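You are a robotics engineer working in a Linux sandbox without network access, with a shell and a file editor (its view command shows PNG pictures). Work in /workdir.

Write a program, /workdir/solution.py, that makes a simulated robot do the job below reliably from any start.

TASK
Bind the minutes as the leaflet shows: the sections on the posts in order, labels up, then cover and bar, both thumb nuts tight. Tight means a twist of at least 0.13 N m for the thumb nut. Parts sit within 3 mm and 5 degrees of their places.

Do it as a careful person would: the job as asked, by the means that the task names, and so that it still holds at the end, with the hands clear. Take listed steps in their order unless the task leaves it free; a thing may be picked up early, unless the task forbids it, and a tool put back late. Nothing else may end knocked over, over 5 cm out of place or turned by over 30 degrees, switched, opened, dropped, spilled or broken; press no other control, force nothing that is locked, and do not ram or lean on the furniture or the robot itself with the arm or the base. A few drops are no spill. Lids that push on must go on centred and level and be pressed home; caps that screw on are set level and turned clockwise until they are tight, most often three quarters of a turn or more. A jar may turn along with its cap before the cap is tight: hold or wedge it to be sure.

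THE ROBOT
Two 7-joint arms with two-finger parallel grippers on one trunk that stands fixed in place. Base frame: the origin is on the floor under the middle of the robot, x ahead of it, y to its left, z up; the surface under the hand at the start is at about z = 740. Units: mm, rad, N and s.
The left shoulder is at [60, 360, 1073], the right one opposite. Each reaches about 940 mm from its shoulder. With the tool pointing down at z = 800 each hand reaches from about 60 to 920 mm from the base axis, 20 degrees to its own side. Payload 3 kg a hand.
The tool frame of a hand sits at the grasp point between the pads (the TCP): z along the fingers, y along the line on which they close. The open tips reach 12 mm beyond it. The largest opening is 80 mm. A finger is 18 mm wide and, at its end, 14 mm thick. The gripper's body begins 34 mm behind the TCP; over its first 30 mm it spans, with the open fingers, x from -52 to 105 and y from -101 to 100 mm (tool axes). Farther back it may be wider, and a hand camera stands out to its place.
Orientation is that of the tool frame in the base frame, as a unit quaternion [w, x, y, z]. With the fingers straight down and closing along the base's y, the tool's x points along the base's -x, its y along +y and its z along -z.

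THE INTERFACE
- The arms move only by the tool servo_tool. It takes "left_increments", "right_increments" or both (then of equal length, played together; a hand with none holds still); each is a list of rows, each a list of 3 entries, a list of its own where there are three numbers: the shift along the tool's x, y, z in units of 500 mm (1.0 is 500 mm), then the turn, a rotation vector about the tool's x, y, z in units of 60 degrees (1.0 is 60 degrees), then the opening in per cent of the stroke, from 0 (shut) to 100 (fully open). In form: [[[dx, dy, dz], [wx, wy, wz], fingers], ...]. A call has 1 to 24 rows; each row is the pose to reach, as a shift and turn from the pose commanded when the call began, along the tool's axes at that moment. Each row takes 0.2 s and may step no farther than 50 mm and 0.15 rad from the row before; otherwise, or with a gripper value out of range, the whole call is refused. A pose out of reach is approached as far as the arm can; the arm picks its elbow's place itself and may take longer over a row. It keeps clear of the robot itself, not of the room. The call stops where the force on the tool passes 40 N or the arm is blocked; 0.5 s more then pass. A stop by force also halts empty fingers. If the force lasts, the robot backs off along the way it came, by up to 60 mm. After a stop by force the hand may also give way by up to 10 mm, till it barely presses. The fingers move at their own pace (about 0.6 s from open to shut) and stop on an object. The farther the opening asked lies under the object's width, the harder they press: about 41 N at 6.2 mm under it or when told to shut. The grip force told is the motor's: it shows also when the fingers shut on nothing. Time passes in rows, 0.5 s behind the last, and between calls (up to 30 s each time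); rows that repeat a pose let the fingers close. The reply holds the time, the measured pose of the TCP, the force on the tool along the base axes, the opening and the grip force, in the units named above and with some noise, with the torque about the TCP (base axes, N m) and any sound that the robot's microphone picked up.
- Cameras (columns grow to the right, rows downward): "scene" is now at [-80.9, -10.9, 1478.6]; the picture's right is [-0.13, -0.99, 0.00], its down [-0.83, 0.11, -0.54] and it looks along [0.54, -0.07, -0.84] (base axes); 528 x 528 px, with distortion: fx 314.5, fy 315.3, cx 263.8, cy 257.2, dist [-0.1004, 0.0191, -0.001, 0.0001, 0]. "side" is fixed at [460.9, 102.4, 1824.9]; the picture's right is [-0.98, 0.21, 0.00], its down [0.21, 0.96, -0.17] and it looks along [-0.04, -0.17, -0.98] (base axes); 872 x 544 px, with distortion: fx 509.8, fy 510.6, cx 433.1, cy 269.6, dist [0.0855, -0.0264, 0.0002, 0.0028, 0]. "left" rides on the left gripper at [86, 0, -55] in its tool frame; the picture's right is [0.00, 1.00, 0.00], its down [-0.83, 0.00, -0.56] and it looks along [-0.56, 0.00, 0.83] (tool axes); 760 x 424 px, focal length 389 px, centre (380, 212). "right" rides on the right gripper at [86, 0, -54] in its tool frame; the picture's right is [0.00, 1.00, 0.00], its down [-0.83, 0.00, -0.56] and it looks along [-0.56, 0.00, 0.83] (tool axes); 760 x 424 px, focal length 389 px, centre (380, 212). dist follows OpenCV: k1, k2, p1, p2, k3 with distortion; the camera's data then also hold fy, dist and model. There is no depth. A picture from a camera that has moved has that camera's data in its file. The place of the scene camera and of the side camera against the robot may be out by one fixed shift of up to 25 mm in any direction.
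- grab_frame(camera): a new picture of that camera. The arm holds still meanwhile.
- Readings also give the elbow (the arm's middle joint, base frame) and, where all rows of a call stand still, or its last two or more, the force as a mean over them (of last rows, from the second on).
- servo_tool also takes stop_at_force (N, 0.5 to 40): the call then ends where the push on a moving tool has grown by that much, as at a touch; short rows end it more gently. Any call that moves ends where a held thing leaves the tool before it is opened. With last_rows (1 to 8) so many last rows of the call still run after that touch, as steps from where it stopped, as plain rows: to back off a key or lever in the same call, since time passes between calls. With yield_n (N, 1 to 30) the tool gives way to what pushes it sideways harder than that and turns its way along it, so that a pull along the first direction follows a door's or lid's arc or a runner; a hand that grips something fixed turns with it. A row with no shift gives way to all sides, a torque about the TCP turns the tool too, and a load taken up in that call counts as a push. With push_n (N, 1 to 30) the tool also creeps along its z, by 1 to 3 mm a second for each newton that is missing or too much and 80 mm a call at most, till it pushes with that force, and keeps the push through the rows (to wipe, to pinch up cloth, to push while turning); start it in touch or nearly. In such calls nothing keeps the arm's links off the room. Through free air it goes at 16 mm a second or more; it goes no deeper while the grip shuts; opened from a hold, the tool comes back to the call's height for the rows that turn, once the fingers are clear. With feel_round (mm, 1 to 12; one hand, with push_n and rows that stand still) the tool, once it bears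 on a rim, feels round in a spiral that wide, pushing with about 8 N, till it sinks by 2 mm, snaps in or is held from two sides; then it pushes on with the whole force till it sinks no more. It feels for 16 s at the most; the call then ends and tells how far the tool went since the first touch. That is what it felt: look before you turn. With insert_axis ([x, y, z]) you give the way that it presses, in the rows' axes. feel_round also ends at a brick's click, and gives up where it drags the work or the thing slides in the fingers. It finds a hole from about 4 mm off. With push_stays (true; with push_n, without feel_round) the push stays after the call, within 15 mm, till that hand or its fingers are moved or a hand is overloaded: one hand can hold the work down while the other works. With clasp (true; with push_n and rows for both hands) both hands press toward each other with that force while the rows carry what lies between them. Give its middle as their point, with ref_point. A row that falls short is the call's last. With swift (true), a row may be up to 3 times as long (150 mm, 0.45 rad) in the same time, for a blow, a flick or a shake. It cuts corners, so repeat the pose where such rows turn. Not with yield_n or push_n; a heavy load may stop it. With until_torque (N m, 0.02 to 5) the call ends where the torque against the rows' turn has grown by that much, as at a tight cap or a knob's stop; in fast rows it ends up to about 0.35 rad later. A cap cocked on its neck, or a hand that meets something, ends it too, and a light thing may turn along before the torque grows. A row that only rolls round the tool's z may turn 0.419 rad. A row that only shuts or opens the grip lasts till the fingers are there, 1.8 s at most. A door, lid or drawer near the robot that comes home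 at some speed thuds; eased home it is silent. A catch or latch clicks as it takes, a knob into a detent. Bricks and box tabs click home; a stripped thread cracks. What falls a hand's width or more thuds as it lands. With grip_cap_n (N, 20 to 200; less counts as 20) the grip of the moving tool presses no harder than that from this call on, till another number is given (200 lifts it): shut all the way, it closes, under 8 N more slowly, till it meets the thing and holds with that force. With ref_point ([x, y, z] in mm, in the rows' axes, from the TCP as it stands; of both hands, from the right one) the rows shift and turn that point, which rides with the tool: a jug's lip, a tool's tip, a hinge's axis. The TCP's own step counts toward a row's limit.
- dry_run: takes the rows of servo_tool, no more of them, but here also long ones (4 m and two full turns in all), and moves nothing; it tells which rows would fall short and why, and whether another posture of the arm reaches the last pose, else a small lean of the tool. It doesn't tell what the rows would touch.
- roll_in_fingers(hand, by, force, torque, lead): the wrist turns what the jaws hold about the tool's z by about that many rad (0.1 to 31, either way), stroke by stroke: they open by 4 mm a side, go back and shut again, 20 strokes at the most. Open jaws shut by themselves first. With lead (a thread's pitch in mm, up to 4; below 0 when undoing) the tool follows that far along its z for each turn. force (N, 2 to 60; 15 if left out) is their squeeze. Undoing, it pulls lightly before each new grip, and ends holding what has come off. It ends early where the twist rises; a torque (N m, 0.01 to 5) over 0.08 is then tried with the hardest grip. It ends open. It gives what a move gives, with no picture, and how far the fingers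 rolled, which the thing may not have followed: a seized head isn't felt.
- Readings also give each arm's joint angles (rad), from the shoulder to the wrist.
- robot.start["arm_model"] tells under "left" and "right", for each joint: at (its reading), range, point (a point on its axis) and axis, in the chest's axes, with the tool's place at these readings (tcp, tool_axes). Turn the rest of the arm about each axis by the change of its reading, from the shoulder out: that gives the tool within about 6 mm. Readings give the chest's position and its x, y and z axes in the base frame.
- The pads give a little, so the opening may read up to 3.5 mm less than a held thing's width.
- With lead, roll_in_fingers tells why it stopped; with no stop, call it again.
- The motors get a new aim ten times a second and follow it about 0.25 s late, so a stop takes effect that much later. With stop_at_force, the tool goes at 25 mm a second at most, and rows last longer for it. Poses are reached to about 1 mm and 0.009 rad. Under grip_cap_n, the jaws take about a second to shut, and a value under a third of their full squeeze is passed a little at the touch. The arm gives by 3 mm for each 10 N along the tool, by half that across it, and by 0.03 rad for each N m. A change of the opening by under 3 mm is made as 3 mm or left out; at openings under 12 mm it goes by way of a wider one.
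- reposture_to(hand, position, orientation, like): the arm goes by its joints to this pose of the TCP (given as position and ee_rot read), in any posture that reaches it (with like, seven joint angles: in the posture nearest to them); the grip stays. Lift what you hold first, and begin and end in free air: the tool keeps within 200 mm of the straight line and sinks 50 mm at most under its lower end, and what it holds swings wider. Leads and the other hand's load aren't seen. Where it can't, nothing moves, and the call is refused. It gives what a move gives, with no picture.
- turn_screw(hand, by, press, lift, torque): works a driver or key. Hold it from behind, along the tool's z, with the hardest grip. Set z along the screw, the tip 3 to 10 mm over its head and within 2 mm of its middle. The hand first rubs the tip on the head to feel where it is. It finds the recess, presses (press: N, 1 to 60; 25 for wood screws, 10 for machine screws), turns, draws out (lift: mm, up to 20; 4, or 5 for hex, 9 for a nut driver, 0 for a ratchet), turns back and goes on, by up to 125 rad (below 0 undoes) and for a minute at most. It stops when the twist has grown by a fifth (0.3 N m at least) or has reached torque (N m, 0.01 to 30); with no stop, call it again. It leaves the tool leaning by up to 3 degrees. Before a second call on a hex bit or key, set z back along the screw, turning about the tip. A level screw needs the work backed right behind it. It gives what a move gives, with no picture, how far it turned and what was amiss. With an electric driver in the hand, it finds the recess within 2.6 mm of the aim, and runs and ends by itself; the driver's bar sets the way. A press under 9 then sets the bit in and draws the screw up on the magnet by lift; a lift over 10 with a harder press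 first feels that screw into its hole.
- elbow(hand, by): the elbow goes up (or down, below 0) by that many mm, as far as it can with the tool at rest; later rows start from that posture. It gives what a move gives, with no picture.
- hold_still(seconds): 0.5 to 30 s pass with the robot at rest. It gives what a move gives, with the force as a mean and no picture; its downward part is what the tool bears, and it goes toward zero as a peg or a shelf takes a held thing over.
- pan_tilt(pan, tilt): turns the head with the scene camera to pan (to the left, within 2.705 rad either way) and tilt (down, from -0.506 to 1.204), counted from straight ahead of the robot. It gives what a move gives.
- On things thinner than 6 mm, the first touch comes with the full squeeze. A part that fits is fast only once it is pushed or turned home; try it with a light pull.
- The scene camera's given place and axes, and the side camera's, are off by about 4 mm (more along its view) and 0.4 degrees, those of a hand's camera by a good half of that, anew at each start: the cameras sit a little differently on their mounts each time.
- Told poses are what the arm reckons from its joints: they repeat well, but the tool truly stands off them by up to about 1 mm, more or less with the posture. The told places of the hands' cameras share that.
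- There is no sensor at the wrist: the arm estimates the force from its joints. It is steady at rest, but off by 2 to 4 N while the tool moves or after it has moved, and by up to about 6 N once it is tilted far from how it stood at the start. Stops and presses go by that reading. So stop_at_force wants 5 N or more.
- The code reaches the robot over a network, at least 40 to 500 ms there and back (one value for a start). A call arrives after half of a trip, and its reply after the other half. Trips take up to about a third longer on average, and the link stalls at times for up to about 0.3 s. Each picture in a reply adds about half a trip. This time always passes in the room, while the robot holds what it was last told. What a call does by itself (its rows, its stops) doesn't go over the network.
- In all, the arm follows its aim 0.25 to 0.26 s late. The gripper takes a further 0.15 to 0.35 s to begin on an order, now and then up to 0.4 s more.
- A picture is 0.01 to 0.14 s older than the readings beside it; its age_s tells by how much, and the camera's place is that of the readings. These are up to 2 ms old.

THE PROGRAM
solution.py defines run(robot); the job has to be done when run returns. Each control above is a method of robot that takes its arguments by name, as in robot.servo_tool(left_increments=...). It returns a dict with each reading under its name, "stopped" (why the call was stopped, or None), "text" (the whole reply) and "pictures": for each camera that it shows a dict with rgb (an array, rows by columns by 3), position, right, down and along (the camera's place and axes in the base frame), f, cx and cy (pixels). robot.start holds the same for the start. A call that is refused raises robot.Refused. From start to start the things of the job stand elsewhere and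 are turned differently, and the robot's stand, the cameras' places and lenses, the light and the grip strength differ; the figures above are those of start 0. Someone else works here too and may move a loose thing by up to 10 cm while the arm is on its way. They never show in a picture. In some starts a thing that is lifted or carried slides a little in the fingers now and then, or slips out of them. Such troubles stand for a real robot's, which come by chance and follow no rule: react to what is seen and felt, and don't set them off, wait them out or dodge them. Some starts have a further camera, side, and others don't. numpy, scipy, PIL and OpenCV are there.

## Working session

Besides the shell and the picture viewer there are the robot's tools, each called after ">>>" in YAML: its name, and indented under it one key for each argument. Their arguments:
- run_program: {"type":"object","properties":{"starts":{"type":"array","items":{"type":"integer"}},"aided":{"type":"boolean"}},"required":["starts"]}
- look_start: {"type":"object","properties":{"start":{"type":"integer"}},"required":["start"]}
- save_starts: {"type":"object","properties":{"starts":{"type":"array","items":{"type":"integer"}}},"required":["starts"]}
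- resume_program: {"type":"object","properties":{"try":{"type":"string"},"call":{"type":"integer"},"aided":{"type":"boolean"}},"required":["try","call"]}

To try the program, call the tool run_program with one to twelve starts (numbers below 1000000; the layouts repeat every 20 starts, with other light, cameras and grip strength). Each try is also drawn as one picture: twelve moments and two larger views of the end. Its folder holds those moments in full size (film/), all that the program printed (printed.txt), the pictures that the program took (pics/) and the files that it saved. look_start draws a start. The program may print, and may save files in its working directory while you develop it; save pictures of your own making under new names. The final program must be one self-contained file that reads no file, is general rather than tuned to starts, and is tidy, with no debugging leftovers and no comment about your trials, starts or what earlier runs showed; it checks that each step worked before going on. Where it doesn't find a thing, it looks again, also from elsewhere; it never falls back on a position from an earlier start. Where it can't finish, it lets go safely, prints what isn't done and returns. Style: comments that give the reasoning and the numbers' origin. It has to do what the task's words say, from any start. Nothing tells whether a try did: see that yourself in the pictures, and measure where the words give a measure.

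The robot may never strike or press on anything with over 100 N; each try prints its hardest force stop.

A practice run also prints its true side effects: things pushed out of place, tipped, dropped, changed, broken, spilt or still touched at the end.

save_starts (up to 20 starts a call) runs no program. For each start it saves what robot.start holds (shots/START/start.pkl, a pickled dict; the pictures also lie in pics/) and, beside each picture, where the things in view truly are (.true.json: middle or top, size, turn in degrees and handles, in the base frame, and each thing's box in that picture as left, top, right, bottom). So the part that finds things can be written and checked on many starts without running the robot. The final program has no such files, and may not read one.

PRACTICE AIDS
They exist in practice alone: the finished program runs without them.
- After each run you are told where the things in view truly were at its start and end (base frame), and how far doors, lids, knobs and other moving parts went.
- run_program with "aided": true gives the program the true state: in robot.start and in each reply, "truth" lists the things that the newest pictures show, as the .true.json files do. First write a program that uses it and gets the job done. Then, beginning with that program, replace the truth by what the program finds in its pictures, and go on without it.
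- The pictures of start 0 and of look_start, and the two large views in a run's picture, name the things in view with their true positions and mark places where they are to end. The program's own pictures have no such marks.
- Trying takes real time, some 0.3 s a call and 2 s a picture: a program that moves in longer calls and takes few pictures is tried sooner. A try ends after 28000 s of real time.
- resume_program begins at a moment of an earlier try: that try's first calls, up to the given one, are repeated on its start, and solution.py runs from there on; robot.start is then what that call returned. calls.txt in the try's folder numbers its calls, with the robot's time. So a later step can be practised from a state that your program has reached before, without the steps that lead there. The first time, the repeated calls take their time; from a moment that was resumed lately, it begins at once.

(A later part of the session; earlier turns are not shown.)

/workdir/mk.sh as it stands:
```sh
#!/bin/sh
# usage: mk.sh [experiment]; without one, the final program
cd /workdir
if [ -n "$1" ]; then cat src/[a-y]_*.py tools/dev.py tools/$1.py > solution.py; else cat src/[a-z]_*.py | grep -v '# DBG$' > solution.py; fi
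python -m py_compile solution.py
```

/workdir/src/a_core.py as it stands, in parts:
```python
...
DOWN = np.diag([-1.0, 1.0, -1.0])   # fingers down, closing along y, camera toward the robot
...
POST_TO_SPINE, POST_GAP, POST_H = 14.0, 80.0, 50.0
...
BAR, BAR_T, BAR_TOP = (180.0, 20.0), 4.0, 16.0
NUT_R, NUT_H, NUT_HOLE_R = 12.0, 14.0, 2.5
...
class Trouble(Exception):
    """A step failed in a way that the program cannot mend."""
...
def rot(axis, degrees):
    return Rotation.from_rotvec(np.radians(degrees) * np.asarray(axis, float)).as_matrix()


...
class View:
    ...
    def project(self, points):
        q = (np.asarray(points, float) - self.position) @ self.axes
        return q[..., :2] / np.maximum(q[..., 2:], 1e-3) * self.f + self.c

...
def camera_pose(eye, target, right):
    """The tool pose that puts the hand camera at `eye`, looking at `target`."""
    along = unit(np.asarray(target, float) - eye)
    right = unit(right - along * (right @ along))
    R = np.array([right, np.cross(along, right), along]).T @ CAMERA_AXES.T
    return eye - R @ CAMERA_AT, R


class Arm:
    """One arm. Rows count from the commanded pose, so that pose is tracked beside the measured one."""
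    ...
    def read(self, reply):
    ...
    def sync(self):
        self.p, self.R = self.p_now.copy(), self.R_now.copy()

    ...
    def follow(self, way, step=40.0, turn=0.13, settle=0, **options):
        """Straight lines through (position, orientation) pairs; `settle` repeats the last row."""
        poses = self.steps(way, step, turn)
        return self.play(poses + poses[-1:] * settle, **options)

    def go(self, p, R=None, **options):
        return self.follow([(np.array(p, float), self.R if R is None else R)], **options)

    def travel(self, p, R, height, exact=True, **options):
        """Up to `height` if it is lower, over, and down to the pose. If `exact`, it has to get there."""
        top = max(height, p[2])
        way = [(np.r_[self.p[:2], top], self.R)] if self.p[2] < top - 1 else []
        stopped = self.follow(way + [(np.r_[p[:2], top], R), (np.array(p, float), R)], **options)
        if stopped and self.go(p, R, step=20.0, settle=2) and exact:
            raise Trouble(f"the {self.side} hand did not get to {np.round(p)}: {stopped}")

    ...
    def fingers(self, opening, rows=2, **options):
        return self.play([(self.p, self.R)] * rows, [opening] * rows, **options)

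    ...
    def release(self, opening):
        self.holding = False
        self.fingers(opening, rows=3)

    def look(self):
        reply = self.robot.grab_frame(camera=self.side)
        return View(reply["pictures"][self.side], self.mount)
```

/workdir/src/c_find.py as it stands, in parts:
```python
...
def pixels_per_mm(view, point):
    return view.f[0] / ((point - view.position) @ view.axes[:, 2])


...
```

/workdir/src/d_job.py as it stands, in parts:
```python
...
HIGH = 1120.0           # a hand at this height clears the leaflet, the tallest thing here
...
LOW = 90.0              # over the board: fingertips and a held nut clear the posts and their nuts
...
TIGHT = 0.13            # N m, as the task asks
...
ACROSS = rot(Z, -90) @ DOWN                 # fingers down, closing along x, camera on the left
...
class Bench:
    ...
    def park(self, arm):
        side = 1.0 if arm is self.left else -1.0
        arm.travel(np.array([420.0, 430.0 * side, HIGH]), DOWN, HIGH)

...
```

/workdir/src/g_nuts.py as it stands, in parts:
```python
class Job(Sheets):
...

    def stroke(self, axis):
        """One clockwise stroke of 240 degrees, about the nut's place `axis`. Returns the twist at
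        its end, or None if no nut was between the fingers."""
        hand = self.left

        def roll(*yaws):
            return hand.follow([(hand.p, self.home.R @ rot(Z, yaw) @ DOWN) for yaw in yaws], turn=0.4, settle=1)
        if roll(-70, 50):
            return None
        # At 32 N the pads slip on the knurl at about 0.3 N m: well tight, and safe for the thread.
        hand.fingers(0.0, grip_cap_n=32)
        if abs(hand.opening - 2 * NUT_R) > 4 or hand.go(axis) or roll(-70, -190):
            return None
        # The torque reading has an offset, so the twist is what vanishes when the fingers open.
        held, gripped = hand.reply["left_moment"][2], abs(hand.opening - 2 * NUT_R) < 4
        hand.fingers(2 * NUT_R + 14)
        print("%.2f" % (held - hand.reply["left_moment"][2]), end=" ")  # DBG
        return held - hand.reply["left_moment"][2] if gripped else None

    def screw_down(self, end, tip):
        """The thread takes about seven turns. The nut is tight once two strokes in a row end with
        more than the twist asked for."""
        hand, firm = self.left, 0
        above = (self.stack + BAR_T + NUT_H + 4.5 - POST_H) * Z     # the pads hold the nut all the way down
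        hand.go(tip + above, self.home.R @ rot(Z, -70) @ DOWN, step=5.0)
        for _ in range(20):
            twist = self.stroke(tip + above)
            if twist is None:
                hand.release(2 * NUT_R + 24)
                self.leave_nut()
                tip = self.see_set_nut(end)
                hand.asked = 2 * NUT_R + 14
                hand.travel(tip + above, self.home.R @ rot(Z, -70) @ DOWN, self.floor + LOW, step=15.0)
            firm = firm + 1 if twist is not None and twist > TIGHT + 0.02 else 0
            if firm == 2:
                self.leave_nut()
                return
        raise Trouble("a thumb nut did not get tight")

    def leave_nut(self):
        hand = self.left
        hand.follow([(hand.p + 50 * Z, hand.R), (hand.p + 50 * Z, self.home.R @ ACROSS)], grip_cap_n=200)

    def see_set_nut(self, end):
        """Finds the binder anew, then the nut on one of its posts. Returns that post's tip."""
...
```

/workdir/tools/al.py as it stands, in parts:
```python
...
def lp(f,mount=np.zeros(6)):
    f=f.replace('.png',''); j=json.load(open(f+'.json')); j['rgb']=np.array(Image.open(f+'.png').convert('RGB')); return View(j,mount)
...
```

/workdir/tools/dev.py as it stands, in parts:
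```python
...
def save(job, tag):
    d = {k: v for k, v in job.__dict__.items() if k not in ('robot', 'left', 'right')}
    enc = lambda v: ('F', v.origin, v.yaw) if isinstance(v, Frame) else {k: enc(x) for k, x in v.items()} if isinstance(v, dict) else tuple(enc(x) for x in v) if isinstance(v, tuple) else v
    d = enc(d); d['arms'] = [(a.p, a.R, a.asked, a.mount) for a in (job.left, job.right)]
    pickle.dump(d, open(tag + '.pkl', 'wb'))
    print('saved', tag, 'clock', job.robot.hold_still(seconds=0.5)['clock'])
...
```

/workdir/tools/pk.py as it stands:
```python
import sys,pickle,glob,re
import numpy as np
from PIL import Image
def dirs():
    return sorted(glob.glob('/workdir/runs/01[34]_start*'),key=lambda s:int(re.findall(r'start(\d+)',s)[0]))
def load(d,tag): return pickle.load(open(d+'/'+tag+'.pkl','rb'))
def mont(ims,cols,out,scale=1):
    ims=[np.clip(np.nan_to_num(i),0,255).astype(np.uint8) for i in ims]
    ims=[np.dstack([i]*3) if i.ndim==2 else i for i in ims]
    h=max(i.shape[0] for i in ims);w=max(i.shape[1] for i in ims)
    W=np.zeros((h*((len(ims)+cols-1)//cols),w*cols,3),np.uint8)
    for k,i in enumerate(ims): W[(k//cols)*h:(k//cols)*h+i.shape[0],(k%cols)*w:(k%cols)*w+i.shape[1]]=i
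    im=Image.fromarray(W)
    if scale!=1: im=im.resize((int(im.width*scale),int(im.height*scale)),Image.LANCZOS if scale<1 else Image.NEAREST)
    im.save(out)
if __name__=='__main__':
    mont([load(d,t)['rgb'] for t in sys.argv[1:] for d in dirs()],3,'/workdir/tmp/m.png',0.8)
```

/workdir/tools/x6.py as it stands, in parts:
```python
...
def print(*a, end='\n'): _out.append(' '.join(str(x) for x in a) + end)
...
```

```bash
cd /workdir && python - <<'EOF'
import pickle
L=pickle.load(open('runs/028_start13/log.pkl','rb'))
for e in L:
    if 250<=e['n']<=290 or e['n']>=380:
        r=e['reply']; t=[(x['centre'][2],x['yaw']) for x in r.get('truth',[]) if 'nut' in x['name']]
        print(e['n'],e['where'][-1],r.get('clock'),r.get('left_moment'),r.get('left_force'),r.get('left_opening'),r.get('left_grasp_force'),r.get('left_joint angles',[0])[-1],t, r.get('stopped'))
print(L[283]['reply']['text'])
EOF
```

```text
250 roll 494.9 [-0.12, -0.28, -0.06] [-1.8, 2.0, 0.1] 37.7 0.1 1.384 [(798.0, 154.0), (756.0, 124.0)] None
251 stroke 496.7 [-0.04, -0.29, -0.05] [-1.9, 1.4, 0.3] 22.8 29.6 1.382 [(798.0, 154.0), (756.0, 124.0)] None
252 stroke 497.8 [-0.02, -0.29, -0.04] [-1.9, 1.4, 0.3] 22.8 29.8 1.381 [(798.0, 154.0), (756.0, 124.0)] None
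253 roll 501.2 [-0.02, 0.1, 0.08] [0.2, 1.9, -0.8] 22.8 30.2 -2.286 [(797.0, -86.0), (756.0, 124.0)] None
254 stroke 502.8 [-0.05, -0.18, 0.07] [-0.2, -0.4, -1.6] 37.7 0.0 -2.281 [(797.0, -86.0), (756.0, 124.0)] None
255 roll 506.2 [-0.09, 0.22, 0.0] [2.7, 1.4, 0.0] 37.7 0.1 1.375 [(797.0, -86.0), (756.0, 124.0)] None
256 stroke 508.0 [-0.07, 0.04, 0.0] [0.6, 1.6, 0.2] 22.6 30.2 1.374 [(797.0, -86.0), (756.0, 124.0)] None
257 stroke 509.1 [-0.07, 0.02, -0.01] [0.5, 1.5, 0.4] 22.6 29.4 1.374 [(797.0, -86.0), (756.0, 124.0)] None
258 roll 512.6 [0.04, 0.12, 0.2] [-1.9, 0.4, -0.2] 22.6 29.8 -2.269 [(797.0, 35.0), (756.0, 124.0)] None
259 stroke 514.2 [-0.26, 0.26, 0.05] [2.2, 2.0, -0.5] 37.6 0.0 -2.274 [(797.0, 35.0), (756.0, 124.0)] None
260 roll 517.6 [0.1, 0.2, 0.06] [0.7, 0.5, -1.0] 37.6 0.1 1.388 [(797.0, 35.0), (756.0, 124.0)] None
261 stroke 519.8 [0.11, 0.16, 0.06] [0.3, 0.7, -1.2] 22.8 29.1 1.386 [(797.0, 35.0), (756.0, 124.0)] None
262 stroke 520.8 [0.12, 0.18, 0.07] [0.6, 0.6, -1.1] 22.8 28.8 1.386 [(797.0, 35.0), (756.0, 124.0)] None
263 roll 524.2 [-0.13, 0.04, 0.18] [1.2, -0.3, -2.0] 23.0 30.2 -2.269 [(796.0, -138.0), (756.0, 124.0)] None
264 stroke 525.6 [-0.16, 0.01, 0.11] [0.7, 0.7, -2.0] 37.9 0.1 -2.269 [(796.0, -138.0), (756.0, 124.0)] None
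265 roll 529.1 [-0.19, -0.18, -0.08] [-1.0, 2.4, -2.6] 37.9 0.0 1.386 [(796.0, -138.0), (756.0, 124.0)] None
266 stroke 530.8 [-0.19, -0.2, -0.1] [-1.5, 2.5, -2.3] 23.0 29.0 1.384 [(796.0, -138.0), (756.0, 124.0)] None
267 stroke 531.9 [-0.2, -0.2, -0.09] [-1.7, 2.3, -2.3] 23.0 29.3 1.384 [(796.0, -138.0), (756.0, 124.0)] None
268 roll 535.3 [-0.14, -0.08, 0.31] [0.3, 1.7, 0.7] 23.0 28.6 -2.267 [(796.0, -138.0), (756.0, 124.0)] None
269 stroke 536.9 [-0.11, -0.08, 0.1] [0.9, 0.6, -1.5] 37.9 0.0 -2.274 [(796.0, -138.0), (756.0, 124.0)] None
270 roll 540.3 [0.1, -0.09, 0.02] [-0.6, 0.4, -0.4] 37.9 0.1 1.375 [(796.0, -138.0), (756.0, 124.0)] None
271 stroke 542.1 [0.08, -0.09, 0.02] [-0.8, 0.4, -0.5] 23.0 28.4 1.374 [(796.0, -138.0), (756.0, 124.0)] None
272 stroke 543.1 [0.12, -0.1, 0.0] [-0.8, 0.4, -0.5] 23.0 28.5 1.374 [(796.0, -138.0), (756.0, 124.0)] None
273 roll 546.5 [-0.15, 0.05, 0.16] [-0.8, 2.7, 2.4] 22.8 28.2 -2.267 [(796.0, -138.0), (756.0, 124.0)] None
274 stroke 548.1 [-0.27, 0.16, 0.16] [1.7, 4.0, 1.5] 37.7 0.1 -2.265 [(796.0, -138.0), (756.0, 124.0)] None
275 roll 551.5 [0.05, -0.07, 0.16] [0.3, 1.0, -2.6] 37.7 0.1 1.382 [(796.0, -138.0), (756.0, 124.0)] None
276 stroke 553.3 [0.02, -0.08, 0.14] [0.1, 1.5, -3.0] 23.0 28.7 1.381 [(796.0, -138.0), (756.0, 124.0)] None
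277 stroke 554.3 [0.0, -0.09, 0.15] [0.1, 1.6, -2.9] 23.0 28.1 1.381 [(796.0, -138.0), (756.0, 124.0)] None
278 roll 557.7 [-0.44, -0.26, 0.17] [-0.9, 6.6, 3.2] 22.8 28.1 -2.279 [(796.0, -139.0), (756.0, 124.0)] None
279 stroke 559.7 [-0.43, -0.24, 0.02] [-0.4, 3.3, 0.2] 37.7 0.0 -2.279 [(796.0, -139.0), (756.0, 124.0)] None
280 roll 563.1 [0.1, 0.05, 0.12] [0.2, 0.0, -1.9] 37.7 0.1 1.381 [(796.0, -139.0), (756.0, 124.0)] None
281 stroke 564.9 [-0.01, 0.1, 0.14] [0.3, 1.8, -0.9] 22.8 28.5 1.379 [(796.0, -139.0), (756.0, 124.0)] None
282 stroke 565.9 [-0.04, 0.08, 0.16] [0.2, 1.7, -1.0] 22.8 29.3 1.379 [(796.0, -139.0), (756.0, 124.0)] None
283 roll 569.3 [-0.09, -0.27, 0.22] [-0.7, 1.6, -2.4] 22.8 29.0 -2.267 [(796.0, -139.0), (756.0, 124.0)] None
284 stroke 570.7 [-0.02, -0.17, -0.04] [0.3, 1.0, -2.0] 37.7 0.1 -2.265 [(796.0, -139.0), (756.0, 124.0)] None
285 leave_nut 574.7 [-0.03, 0.02, 0.14] [0.0, 1.4, 0.0] 37.7 0.0 -0.796 [(796.0, -139.0), (756.0, 124.0)] None
286 reaches None None None None None 0 [(796.0, -139.0), (756.0, 124.0)] None
287 look_close 579.2 [0.0, 0.18, -0.03] [0.7, 0.4, -1.3] 40.8 0.1 0.073 [(796.0, -139.0), (756.0, 124.0)] None
288 look_close None None None None None 0 [(796.0, -139.0), (756.0, 124.0)] None
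289 pick_nut 580.9 [-0.08, 0.02, 0.24] [0.5, 0.6, -0.8] 40.8 0.1 0.11 [(796.0, -139.0), (756.0, 124.0)] None
290 pick_nut 583.0 [0.01, -0.03, 0.32] [0.5, 0.4, 0.3] 40.8 0.0 0.126 [(796.0, -139.0), (756.0, 124.0)] None
380 roll 783.1 [-0.16, -0.01, 0.05] [0.1, 1.6, -2.6] 38.1 0.1 1.449 [(796.0, -139.0), (796.0, -164.0)] None
381 stroke 784.9 [-0.13, 0.06, 0.05] [0.7, 1.7, -2.4] 23.1 28.6 1.447 [(796.0, -139.0), (796.0, -164.0)] None
382 stroke 785.9 [-0.3, -0.1, 0.05] [-0.5, 2.2, -2.4] 23.1 28.9 1.447 [(796.0, -139.0), (796.0, -164.0)] None
383 roll 789.3 [-0.08, -0.2, 0.15] [0.7, -2.0, 0.6] 23.1 29.2 -2.26 [(796.0, -139.0), (796.0, -165.0)] None
384 stroke 790.9 [-0.03, -0.04, 0.03] [0.0, 0.6, -1.6] 38.1 0.1 -2.262 [(796.0, -139.0), (796.0, -165.0)] None
385 roll 794.3 [-0.01, -0.04, 0.04] [-0.9, 0.9, -1.7] 38.1 0.0 1.445 [(796.0, -139.0), (796.0, -165.0)] None
386 stroke 796.1 [-0.08, -0.04, 0.09] [-2.2, 2.2, -1.3] 23.0 28.3 1.449 [(796.0, -139.0), (796.0, -165.0)] None
387 stroke 797.1 [-0.13, -0.16, -0.01] [0.0, 0.7, -3.0] 23.0 29.1 1.447 [(796.0, -139.0), (796.0, -165.0)] None
388 roll 800.5 [-0.29, 0.07, 0.15] [0.2, 1.8, -2.1] 23.0 29.1 -2.251 [(796.0, -139.0), (796.0, -165.0)] None
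389 stroke 801.9 [-0.34, -0.17, -0.01] [-1.4, 3.4, -0.5] 38.1 0.0 -2.253 [(796.0, -139.0), (796.0, -165.0)] None
390 roll 805.3 [0.06, -0.03, -0.05] [1.0, -0.3, -1.3] 38.1 0.1 1.438 [(796.0, -139.0), (796.0, -165.0)] None
391 stroke 807.1 [0.07, -0.01, -0.01] [0.9, -0.2, -1.2] 23.0 29.8 1.436 [(796.0, -139.0), (796.0, -165.0)] None
392 stroke 808.1 [0.07, -0.05, -0.06] [1.8, -0.9, -1.2] 23.0 30.5 1.436 [(796.0, -139.0), (796.0, -165.0)] None
393 roll 811.5 [0.13, -0.03, 0.16] [-0.4, -0.2, 2.5] 23.0 29.8 -2.246 [(796.0, -140.0), (796.0, -167.0)] None
394 stroke 813.1 [0.02, 0.01, 0.03] [1.2, 0.2, 2.0] 37.9 0.0 -2.246 [(796.0, -140.0), (796.0, -167.0)] None
395 roll 816.5 [-0.22, -0.13, 0.01] [-0.4, 1.5, 0.3] 37.9 0.1 1.44 [(796.0, -140.0), (796.0, -167.0)] None
396 stroke 818.4 [-0.17, -0.02, 0.02] [0.4, 0.2, 0.0] 23.0 30.5 1.44 [(796.0, -140.0), (796.0, -167.0)] None
397 stroke 819.4 [-0.09, 0.15, 0.12] [-0.3, 1.1, 2.0] 23.0 29.7 1.44 [(796.0, -140.0), (796.0, -167.0)] None
398 roll 822.8 [-0.35, -0.13, 0.15] [-1.1, 3.0, 2.5] 22.8 29.8 -2.241 [(796.0, -140.0), (796.0, -168.0)] None
399 stroke 824.4 [-0.16, -0.03, 0.01] [0.7, 1.2, 1.4] 37.7 0.0 -2.243 [(796.0, -140.0), (796.0, -168.0)] None
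400 save 825.8 [-0.15, -0.06, 0.0] [0.4, 1.0, 1.3] 37.7 0.1 -2.243 [(796.0, -140.0), (796.0, -168.0)] None
401 release 827.5 [-0.15, -0.05, 0.02] [0.4, 1.0, 1.4] 53.7 0.1 -2.243 [(796.0, -140.0), (796.0, -168.0)] None
402 park 832.6 [-0.04, -0.1, 0.14] [-0.1, 1.6, -1.8] 53.7 0.0 -3.646 [(796.0, -140.0), (796.0, -168.0)] None
403 park 833.6 [-0.02, 0.07, 0.15] [1.5, 1.7, 1.0] 53.7 0.0 -3.641 [(796.0, -140.0), (796.0, -168.0)] None
clock: 570.7
left_position: [482.9, 83.5, 806.5]
left_ee_rot: [0.001, 0.996, -0.086, 0.001]
left_force: [0.3, 1.0, -2.0]
left_mean force: [-0.2, 1.39, -1.64]
left_moment: [-0.02, -0.17, -0.04]
left_opening: 37.7
left_grasp_force: 0.1
left_joint angles: [-0.164, 0.503, 0.67, 2.33, -0.67, 0.499, -2.265]
left_elbow: [274.0, 344.0, 1318.9]
right_position: [418.9, -429.1, 1119.3]
right_ee_rot: [0.002, -0.001, 1.0, 0.001]
right_force: [-0.8, -0.4, -1.1]
right_mean force: [-0.79, -0.35, -1.04]
right_moment: [0.1, -0.07, 0.04]
right_opening: 79.6
right_grasp_force: 0.1
right_joint angles: [0.178, -0.639, -0.314, 2.522, -0.194, 1.239, -0.016]
right_elbow: [-59.0, -406.9, 1373.1]
left joints allow a turn about the tool's z of: [1.571, -5.585]
chest position: [0.0, 0.1, 1073.1]
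chest axes: [[1.0, 0.0, 0.0], [0.0, 1.0, 0.0], [0.0, 0.0, 1.0]]
head pan, tilt: [-0.117, 0.901]
```

```bash
cd /workdir && grep -n "roll_in" -B12 -A22 tmp/src_v1/*.py | head -120; python - <<'EOF'
import pickle,glob
for d in sorted(glob.glob('runs/02[346]_start*')):
    try: L=pickle.load(open(d+'/log.pkl','rb'))
    except Exception as e: continue
    for i,e in enumerate(L):
        if e['name']=='roll_in_fingers':
            r=e['reply']; t=[(x['centre'],x['yaw']) for x in r.get('truth',[]) if 'nut' in x['name'] or 'back' in x['name']]
            print(d,e['n'],e['kw'],L[i-1]['reply'].get('clock'),r['clock'],r.get('stopped'),[l for l in r['text'].split('\n') if not l.startswith(('left_','right_','chest','head','clock','left j'))],t)
EOF
```

```text
runs/024_start3 223 {'hand': 'left', 'by': 31, 'force': 15, 'torque': 0.2, 'lead': 0.8} 432.6 497.4 None ['fingers rolled: 19.548', 'strokes: 7'] [([382.0, 83.0, 799.0], 59.0), ([416.0, 311.0, 756.0], -96.0), ([423.0, 22.0, 774.0], -89.0)]
runs/024_start3 224 {'hand': 'left', 'by': 31, 'force': 15, 'torque': 0.2, 'lead': 0.8} 497.4 559.1 None ['fingers rolled: 15.708', 'strokes: 6'] [([382.0, 83.0, 797.0], -116.0), ([416.0, 311.0, 756.0], -96.0), ([423.0, 22.0, 774.0], -89.0)]
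runs/024_start3 225 {'hand': 'left', 'by': 31, 'force': 15, 'torque': 0.2, 'lead': 0.8} 559.1 592.6 the twist at the wrist rose to the torque asked for ['fingers rolled: 3.037', 'strokes: 4', 'stopped: the twist at the wrist rose to the torque asked for'] [([382.0, 83.0, 796.0], 31.0), ([416.0, 311.0, 756.0], -96.0), ([423.0, 21.0, 774.0], -89.0)]
runs/024_start3 242 {'hand': 'left', 'by': 31, 'force': 15, 'torque': 0.2, 'lead': 0.8} 619.2 684.5 None ['fingers rolled: 19.373', 'strokes: 7'] [([382.0, 83.0, 796.0], 31.0), ([462.0, 84.0, 799.0], -128.0), ([423.0, 22.0, 774.0], -89.0)]
runs/024_start3 243 {'hand': 'left', 'by': 31, 'force': 15, 'torque': 0.2, 'lead': 0.8} 684.5 746.0 None ['fingers rolled: 15.708', 'strokes: 6'] [([382.0, 83.0, 796.0], 31.0), ([462.0, 84.0, 797.0], 49.0), ([423.0, 21.0, 774.0], -89.0)]
runs/024_start3 244 {'hand': 'left', 'by': 31, 'force': 15, 'torque': 0.2, 'lead': 0.8} 746.0 781.5 the twist at the wrist rose to the torque asked for ['fingers rolled: 3.665', 'strokes: 4', 'stopped: the twist at the wrist rose to the torque asked for'] [([382.0, 83.0, 796.0], 31.0), ([462.0, 84.0, 796.0], 155.0), ([423.0, 21.0, 774.0], -89.0)]
runs/024_start4 233 {'hand': 'left', 'by': 31, 'force': 15, 'torque': 0.2, 'lead': 0.8} 429.4 495.0 None ['fingers rolled: 20.42', 'strokes: 7'] [([482.0, 35.0, 799.0], 38.0), ([452.0, 260.0, 756.0], 127.0), ([522.0, -27.0, 774.0], -90.0)]
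runs/024_start4 234 {'hand': 'left', 'by': 31, 'force': 15, 'torque': 0.2, 'lead': 0.8} 495.0 558.8 None ['fingers rolled: 15.708', 'strokes: 6'] [([481.0, 35.0, 797.0], -136.0), ([452.0, 260.0, 756.0], 127.0), ([522.0, -27.0, 774.0], -90.0)]
runs/024_start4 235 {'hand': 'left', 'by': 31, 'force': 15, 'torque': 0.2, 'lead': 0.8} 558.8 592.6 the twist at the wrist rose to the torque asked for ['fingers rolled: 3.211', 'strokes: 4', 'stopped: the twist at the wrist rose to the torque asked for'] [([481.0, 35.0, 796.0], 39.0), ([452.0, 260.0, 756.0], 127.0), ([521.0, -27.0, 774.0], -90.0)]
runs/024_start4 252 {'hand': 'left', 'by': 31, 'force': 15, 'torque': 0.2, 'lead': 0.8} 619.4 685.1 None ['fingers rolled: 20.246', 'strokes: 7'] [([479.0, 35.0, 796.0], 40.0), ([559.0, 36.0, 799.0], 54.0), ([520.0, -27.0, 774.0], -89.0)]
runs/024_start4 253 {'hand': 'left', 'by': 31, 'force': 15, 'torque': 0.2, 'lead': 0.8} 685.1 754.5 the grip shut on nothing ['fingers rolled: 12.566', 'strokes: 5', 'stopped: the grip shut on nothing'] [([482.0, 16.0, 796.0], 41.0), ([562.0, 17.0, 797.0], 70.0), ([523.0, -46.0, 774.0], -89.0)]
```

```bash
cd /workdir && python - <<'EOF'
import pickle
L=pickle.load(open('runs/028_start13/log.pkl','rb'))
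print([x for x in L[262]['reply']['truth'] if 'nut' in x['name']])
EOF
sed -n '257,262p' runs/028_start13/calls.txt | cut -c1-200
cat > tools/x8.py <<'EOF'
def run(robot):
    h = Arm(robot, 'left')
    def st(r): return [(x['name'][-4:], x['centre'], x['yaw']) for x in r.get('truth', []) if 'nut' in x['name'] or 'back' in x['name']]
    h.asked = h.opening
    print(st(robot.start))
    h.follow([(h.p, rot(Z, -70) @ DOWN)], turn=0.4)
    for tq, f in ((0.05, 15), (0.05, 15), (0.08, 15), (0.1, 15), (0.13, 15), (0.16, 15), (0.2, 15), (0.25, 15), (0.3, 15), (0.4, 15), (0.6, 15)):
        r = robot.roll_in_fingers(hand='left', by=4, force=f, torque=tq, lead=0.8)
        print(tq, r['clock'], r['left_position'], [l for l in r['text'].split('\n') if not l.startswith(('left_','right_','chest','head','clock','left j'))], st(r))
EOF
./mk.sh x8
```

```text
[{'name': 'thumb nut', 'centre': [483.0, 83.0, 796.0], 'size': [24.0, 24.0, 14.0], 'yaw': -138.0, 'tilt': 0, 'foot_top_z': [789.0, 803.0]}, {'name': 'thumb nut', 'centre': [466.0, 359.0, 756.0], 'size': [24.0, 24.0, 14.0], 'yaw': 124.0, 'tilt': 0, 'foot_top_z': [749.0, 763.0]}]
257 509.1 s servo_tool
258 512.6 s servo_tool
259 514.2 s servo_tool
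260 517.6 s servo_tool
261 519.8 s servo_tool
262 520.8 s servo_tool
```

>>> resume_program:
  try: "028_start13"
  call: 259
  aided: true

```text
start 13: the program ran to its end; ended at 702 s after 12 calls; force stops 0; side effects: none; picture: runs/029_start13/film.png
truly, at the start (base frame, mm): orange section middle [508.0, -218.0, 829.0], turned 40.0 degrees; purple section middle [508.0, -335.0, 829.0], turned 40.0 degrees; blue section middle [508.0, -140.0, 829.0], turned 39.0 degrees; green section middle [508.0, -257.0, 829.0], turned 38.0 degrees; yellow section middle [508.0, -179.0, 829.0], turned 38.0 degrees; red section middle [508.0, -296.0, 829.0], turned 37.0 degrees; binder cover middle [508.0, -374.0, 825.0], turned -51.0 degrees; clamp bar middle [518.0, 210.0, 763.0], turned -90.0 degrees; thumb nut middle [565.0, 365.0, 756.0], turned 37.0 degrees; thumb nut middle [466.0, 359.0, 756.0], turned 125.0 degrees; binder back middle [523.0, 20.0, 774.0], turned -90.0 degrees; binding board middle [488.0, 0.0, 764.0], turned -90.0 degrees; white plug middle [685.0, -554.0, 747.0], turned -90.0 degrees; binder leaflet middle [812.0, -15.0, 873.0], turned -80.0 degrees; white lead middle [594.0, -590.0, 743.0]
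truly, at the end (base frame, mm): orange section middle [523.0, 15.0, 755.0], turned -90.0 degrees; purple section middle [523.0, 15.0, 760.0], turned -90.0 degrees; blue section middle [523.0, 15.0, 765.0], turned -90.0 degrees; green section middle [524.0, 15.0, 770.0], turned -90.0 degrees; yellow section middle [523.0, 15.0, 775.0], turned -90.0 degrees; red section middle [522.0, 15.0, 780.0], turned -90.0 degrees; binder cover middle [523.0, 21.0, 784.0], turned -90.0 degrees; clamp bar middle [523.0, 83.0, 787.0], turned -90.0 degrees; thumb nut middle [483.0, 84.0, 796.0], turned -100.0 degrees; thumb nut middle [466.0, 359.0, 756.0], turned 124.0 degrees; binder back middle [523.0, 21.0, 774.0], turned -90.0 degrees; binding board middle [488.0, 0.0, 764.0], turned -90.0 degrees; binder leaflet middle [812.0, -15.0, 873.0], turned -80.0 degrees; white lead middle [594.0, -590.0, 743.0]
fingers rolled: 0.0', 'strokes: 2', 'stopped: the twist at the wrist rose to the torque asked for'] [(' nut', [483.0, 83.0, 797.0], 35.0), (' nut', [466.0, 359.0, 756.0], 124.0), ('back', [523.0, 21.0, 774.0], -90.0)]
0.05 541.0 [482.7, 83.6, 807.0] ['fingers rolled: 0.0', 'strokes: 2', 'stopped: the twist at the wrist rose to the torque asked for'] [(' nut', [483.0, 83.0, 797.0], 35.0), (' nut', [466.0, 359.0, 756.0], 124.0), ('back', [523.0, 21.0, 774.0], -90.0)]
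0.08 553.5 [482.7, 83.7, 807.1] ['fingers rolled: 0.035', 'strokes: 2', 'stopped: the twist at the wrist rose to the torque asked for'] [(' nut', [483.0, 83.0, 797.0], 34.0), (' nut', [466.0, 359.0, 756.0], 124.0), ('back', [523.0, 21.0, 774.0], -90.0)]
0.1 566.0 [482.8, 83.7, 807.2] ['fingers rolled: 0.017', 'strokes: 2', 'stopped: the twist at the wrist rose to the torque asked for'] [(' nut', [483.0, 83.0, 797.0], 33.0), (' nut', [466.0, 359.0, 756.0], 124.0), ('back', [523.0, 21.0, 774.0], -90.0)]
0.13 578.3 [482.8, 83.6, 807.2] ['fingers rolled: 0.035', 'strokes: 2', 'stopped: the twist at the wrist rose to the torque asked for'] [(' nut', [483.0, 83.0, 797.0], 31.0), (' nut', [466.0, 359.0, 756.0], 124.0), ('back', [524.0, 21.0, 774.0], -90.0)]
0.16 591.8 [483.1, 83.6, 807.1] ['fingers rolled: 0.297', 'strokes: 2', 'stopped: the twist at the wrist rose to the torque asked for'] [(' nut', [483.0, 83.0, 796.0], 7.0), (' nut', [466.0, 359.0, 756.0], 124.0), ('back', [523.0, 21.0, 774.0], -90.0)]
0.2 609.7 [483.2, 84.1, 806.7] ['fingers rolled: 0.838', 'strokes: 2', 'stopped: the twist at the wrist rose to the torque asked for'] [(' nut', [484.0, 84.0, 796.0], -51.0), (' nut', [466.0, 359.0, 756.0], 124.0), ('back', [524.0, 21.0, 774.0], -90.0)]
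0.25 631.1 [482.9, 83.1, 807.4] ['fingers rolled: 3.997', 'strokes: 3'] [(' nut', [484.0, 84.0, 796.0], -82.0), (' nut', [466.0, 359.0, 756.0], 124.0), ('back', [523.0, 22.0, 774.0], -90.0)]
0.3 652.2 [482.3, 83.3, 807.9] ['fingers rolled: 3.997', 'strokes: 3'] [(' nut', [484.0, 84.0, 796.0], -83.0), (' nut', [466.0, 359.0, 756.0], 124.0), ('back', [523.0, 22.0, 774.0], -90.0)]
0.4 673.0 [482.4, 83.7, 808.6] ['fingers rolled: 3.997', 'strokes: 2'] [(' nut', [483.0, 84.0, 796.0], -99.0), (' nut', [466.0, 359.0, 756.0], 124.0), ('back', [523.0, 21.0, 774.0], -90.0)]
0.6 701.4 [482.0, 84.4, 810.3] ['fingers rolled: 3.997', 'strokes: 3'] [(' nut', [483.0, 84.0, 796.0], -100.0), (' nut', [466.0, 359.0, 756.0], 124.0), ('back', [523.0, 21.0, 774.0], -90.0)]
```

```bash
cd /workdir && python - <<'EOF'
s=open('src/g_nuts.py').read()
a=s.index('    def stroke(self'); b=s.index('    def leave_nut')
s=s[:a]+'''    def stroke(self, axis):
        """One clockwise stroke of 240 degrees about `axis`. So long a stroke keeps the loose binder
        from creeping away. Returns whether the nut was between the fingers."""
        hand = self.left

        def roll(*yaws):
            return hand.follow([(hand.p, self.home.R @ rot(Z, yaw) @ DOWN) for yaw in yaws], turn=0.4)
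        if roll(-70, 50):
            return False
        # At 32 N the pads slip on the knurl at about 0.27 N m: well tight, and safe for the thread.
        hand.fingers(0.0, grip_cap_n=32)
        if abs(hand.opening - 2 * NUT_R) > 4 or hand.go(axis) or roll(-70, -190):
            return False
        gripped = abs(hand.opening - 2 * NUT_R) < 4
        hand.fingers(2 * NUT_R + 14)
        return gripped

    def is_tight(self):
        """Single readings of the twist are too rough, so the robot's own test tries the nut."""
        hand = self.left
        hand.go(hand.p, self.home.R @ ACROSS, turn=0.4)
        hand.read(self.robot.roll_in_fingers(hand="left", by=1.0, force=20, torque=TIGHT + 0.04, lead=0.8))
        hand.sync()
        print("tight", hand.reply["stopped"], [l for l in hand.reply["text"].split("\\n") if "rolled" in l])  # DBG
        return "rose to the torque" in (hand.reply["stopped"] or "")

    def screw_down(self, end, tip):
        """The thread takes six and a half turns, or ten strokes; from then on the nut is tried."""
        hand, strokes = self.left, 0
        above = (self.stack + BAR_T + NUT_H + 4.5 - POST_H) * Z     # the pads hold the nut all the way down
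        hand.go(tip + above, self.home.R @ ACROSS, step=5.0)
        for _ in range(20):
            if self.stroke(tip + above):
                strokes += 1
                if strokes >= 10 and self.is_tight():
                    self.leave_nut()
                    return
            else:
                hand.release(2 * NUT_R + 24)
                self.leave_nut()
                tip = self.see_set_nut(end)
                hand.asked = 2 * NUT_R + 14
                hand.travel(tip + above, self.home.R @ ACROSS, self.floor + LOW, step=15.0)
        raise Trouble("a thumb nut did not get tight")

'''+s[b:]
open('src/g_nuts.py','w').write(s)
s=open('src/d_job.py').read()
s=s.replace("arm.travel(np.array([420.0, 430.0 * side, HIGH]), DOWN, HIGH)","arm.travel(np.array([420.0, 430.0 * side, HIGH]), DOWN, HIGH, exact=False)")
open('src/d_job.py','w').write(s)
EOF
cat > tools/x8.py <<'EOF'
def run(robot):
    L, R = Arm(robot, 'left'), Arm(robot, 'right')
    p = np.array([450., -80, 960]); R.asked = 40.
    R.travel(p, rot(Z, 90) @ DOWN, 1000); 
    # right closes along x; look at it along -y
    L.asked = 80.
    L.travel(*camera_pose(p + [0, 200, 0], p, X), 1000, exact=False, settle=2); L.look()
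    print(R.p_now, R.opening)
    R.go(p, rot(Z, 0) @ DOWN, settle=2); L.look()
    print(R.p_now, R.opening)
EOF
./mk.sh x8
```

```text
(no output)
```

>>> run_program:
  starts: [3]
  aided: true

```text
start 3: the program ran to its end; ended at 13 s after 5 calls; force stops 0; side effects: none; picture: runs/030_start3/film.png
truly, at the start (base frame, mm): orange section middle [408.0, -218.0, 829.0], turned 44.0 degrees; purple section middle [408.0, -335.0, 829.0], turned 43.0 degrees; blue section middle [408.0, -140.0, 829.0], turned 43.0 degrees; green section middle [408.0, -257.0, 829.0], turned 42.0 degrees; yellow section middle [408.0, -179.0, 829.0], turned 41.0 degrees; red section middle [408.0, -296.0, 829.0], turned 40.0 degrees; binder cover middle [408.0, -374.0, 825.0], turned -57.0 degrees; clamp bar middle [418.0, 210.0, 763.0], turned -90.0 degrees; thumb nut middle [295.0, 331.0, 756.0], turned 95.0 degrees; thumb nut middle [404.0, 149.0, 756.0], turned -96.0 degrees; binder leaflet middle [673.0, 7.0, 873.0], turned -93.0 degrees; loudspeaker middle [713.0, -550.0, 816.0], turned -90.0 degrees; white plug middle [585.0, -554.0, 747.0], turned -90.0 degrees; binder back middle [423.0, 20.0, 774.0], turned -90.0 degrees; binding board middle [388.0, 0.0, 764.0], turned -90.0 degrees; white lead middle [494.0, -590.0, 743.0]
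truly, at the end (base frame, mm): orange section middle [408.0, -218.0, 829.0], turned 44.0 degrees; purple section middle [408.0, -335.0, 829.0], turned 43.0 degrees; blue section middle [408.0, -140.0, 829.0], turned 43.0 degrees; green section middle [408.0, -257.0, 829.0], turned 42.0 degrees; yellow section middle [408.0, -179.0, 829.0], turned 41.0 degrees; red section middle [408.0, -296.0, 829.0], turned 40.0 degrees; binder cover middle [408.0, -374.0, 825.0], turned -57.0 degrees; clamp bar middle [418.0, 210.0, 763.0], turned -90.0 degrees; thumb nut middle [295.0, 331.0, 756.0], turned 95.0 degrees; thumb nut middle [404.0, 149.0, 756.0], turned -96.0 degrees; binding board middle [388.0, 0.0, 764.0], turned -90.0 degrees; binder back middle [423.0, 20.0, 774.0], turned -90.0 degrees; binder leaflet middle [673.0, 7.0, 873.0], turned -93.0 degrees
[449.6 -79.9 960.1] 39.9
[450.4 -80.5 960.3] 39.9
```

```bash
cd /workdir && ls runs/030_start3/pics && python - <<'EOF'
import sys; sys.path.insert(0,'tools')
from al import *
fs=sorted(glob.glob('runs/030_start3/pics/*left.png'))[1:]
ims=[]
for f in fs:
    v=lp(f); c=v.project(np.array([450.,-80,960])); print(c, pixels_per_mm(v,np.array([450.,-80,960])))
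    u,w=np.round(c).astype(int)
    ims.append(cv2.resize(v.rgb[w-120:w+60,u-130:u+130],None,fx=4,fy=4,interpolation=cv2.INTER_CUBIC))
    
Image.fromarray(np.clip(np.vstack(ims)*1.3,0,255).astype(np.uint8)).save('tmp/a.png')
EOF
```

```text
000_left.json
000_left.png
000_right.json
000_right.png
000_scene.json
000_scene.png
000_side.json
000_side.png
004_left.json
004_left.png
006_left.json
006_left.png
[380.56 211.15] 1.945893549012544
[380.01 211.38] 1.9439515956052693
```

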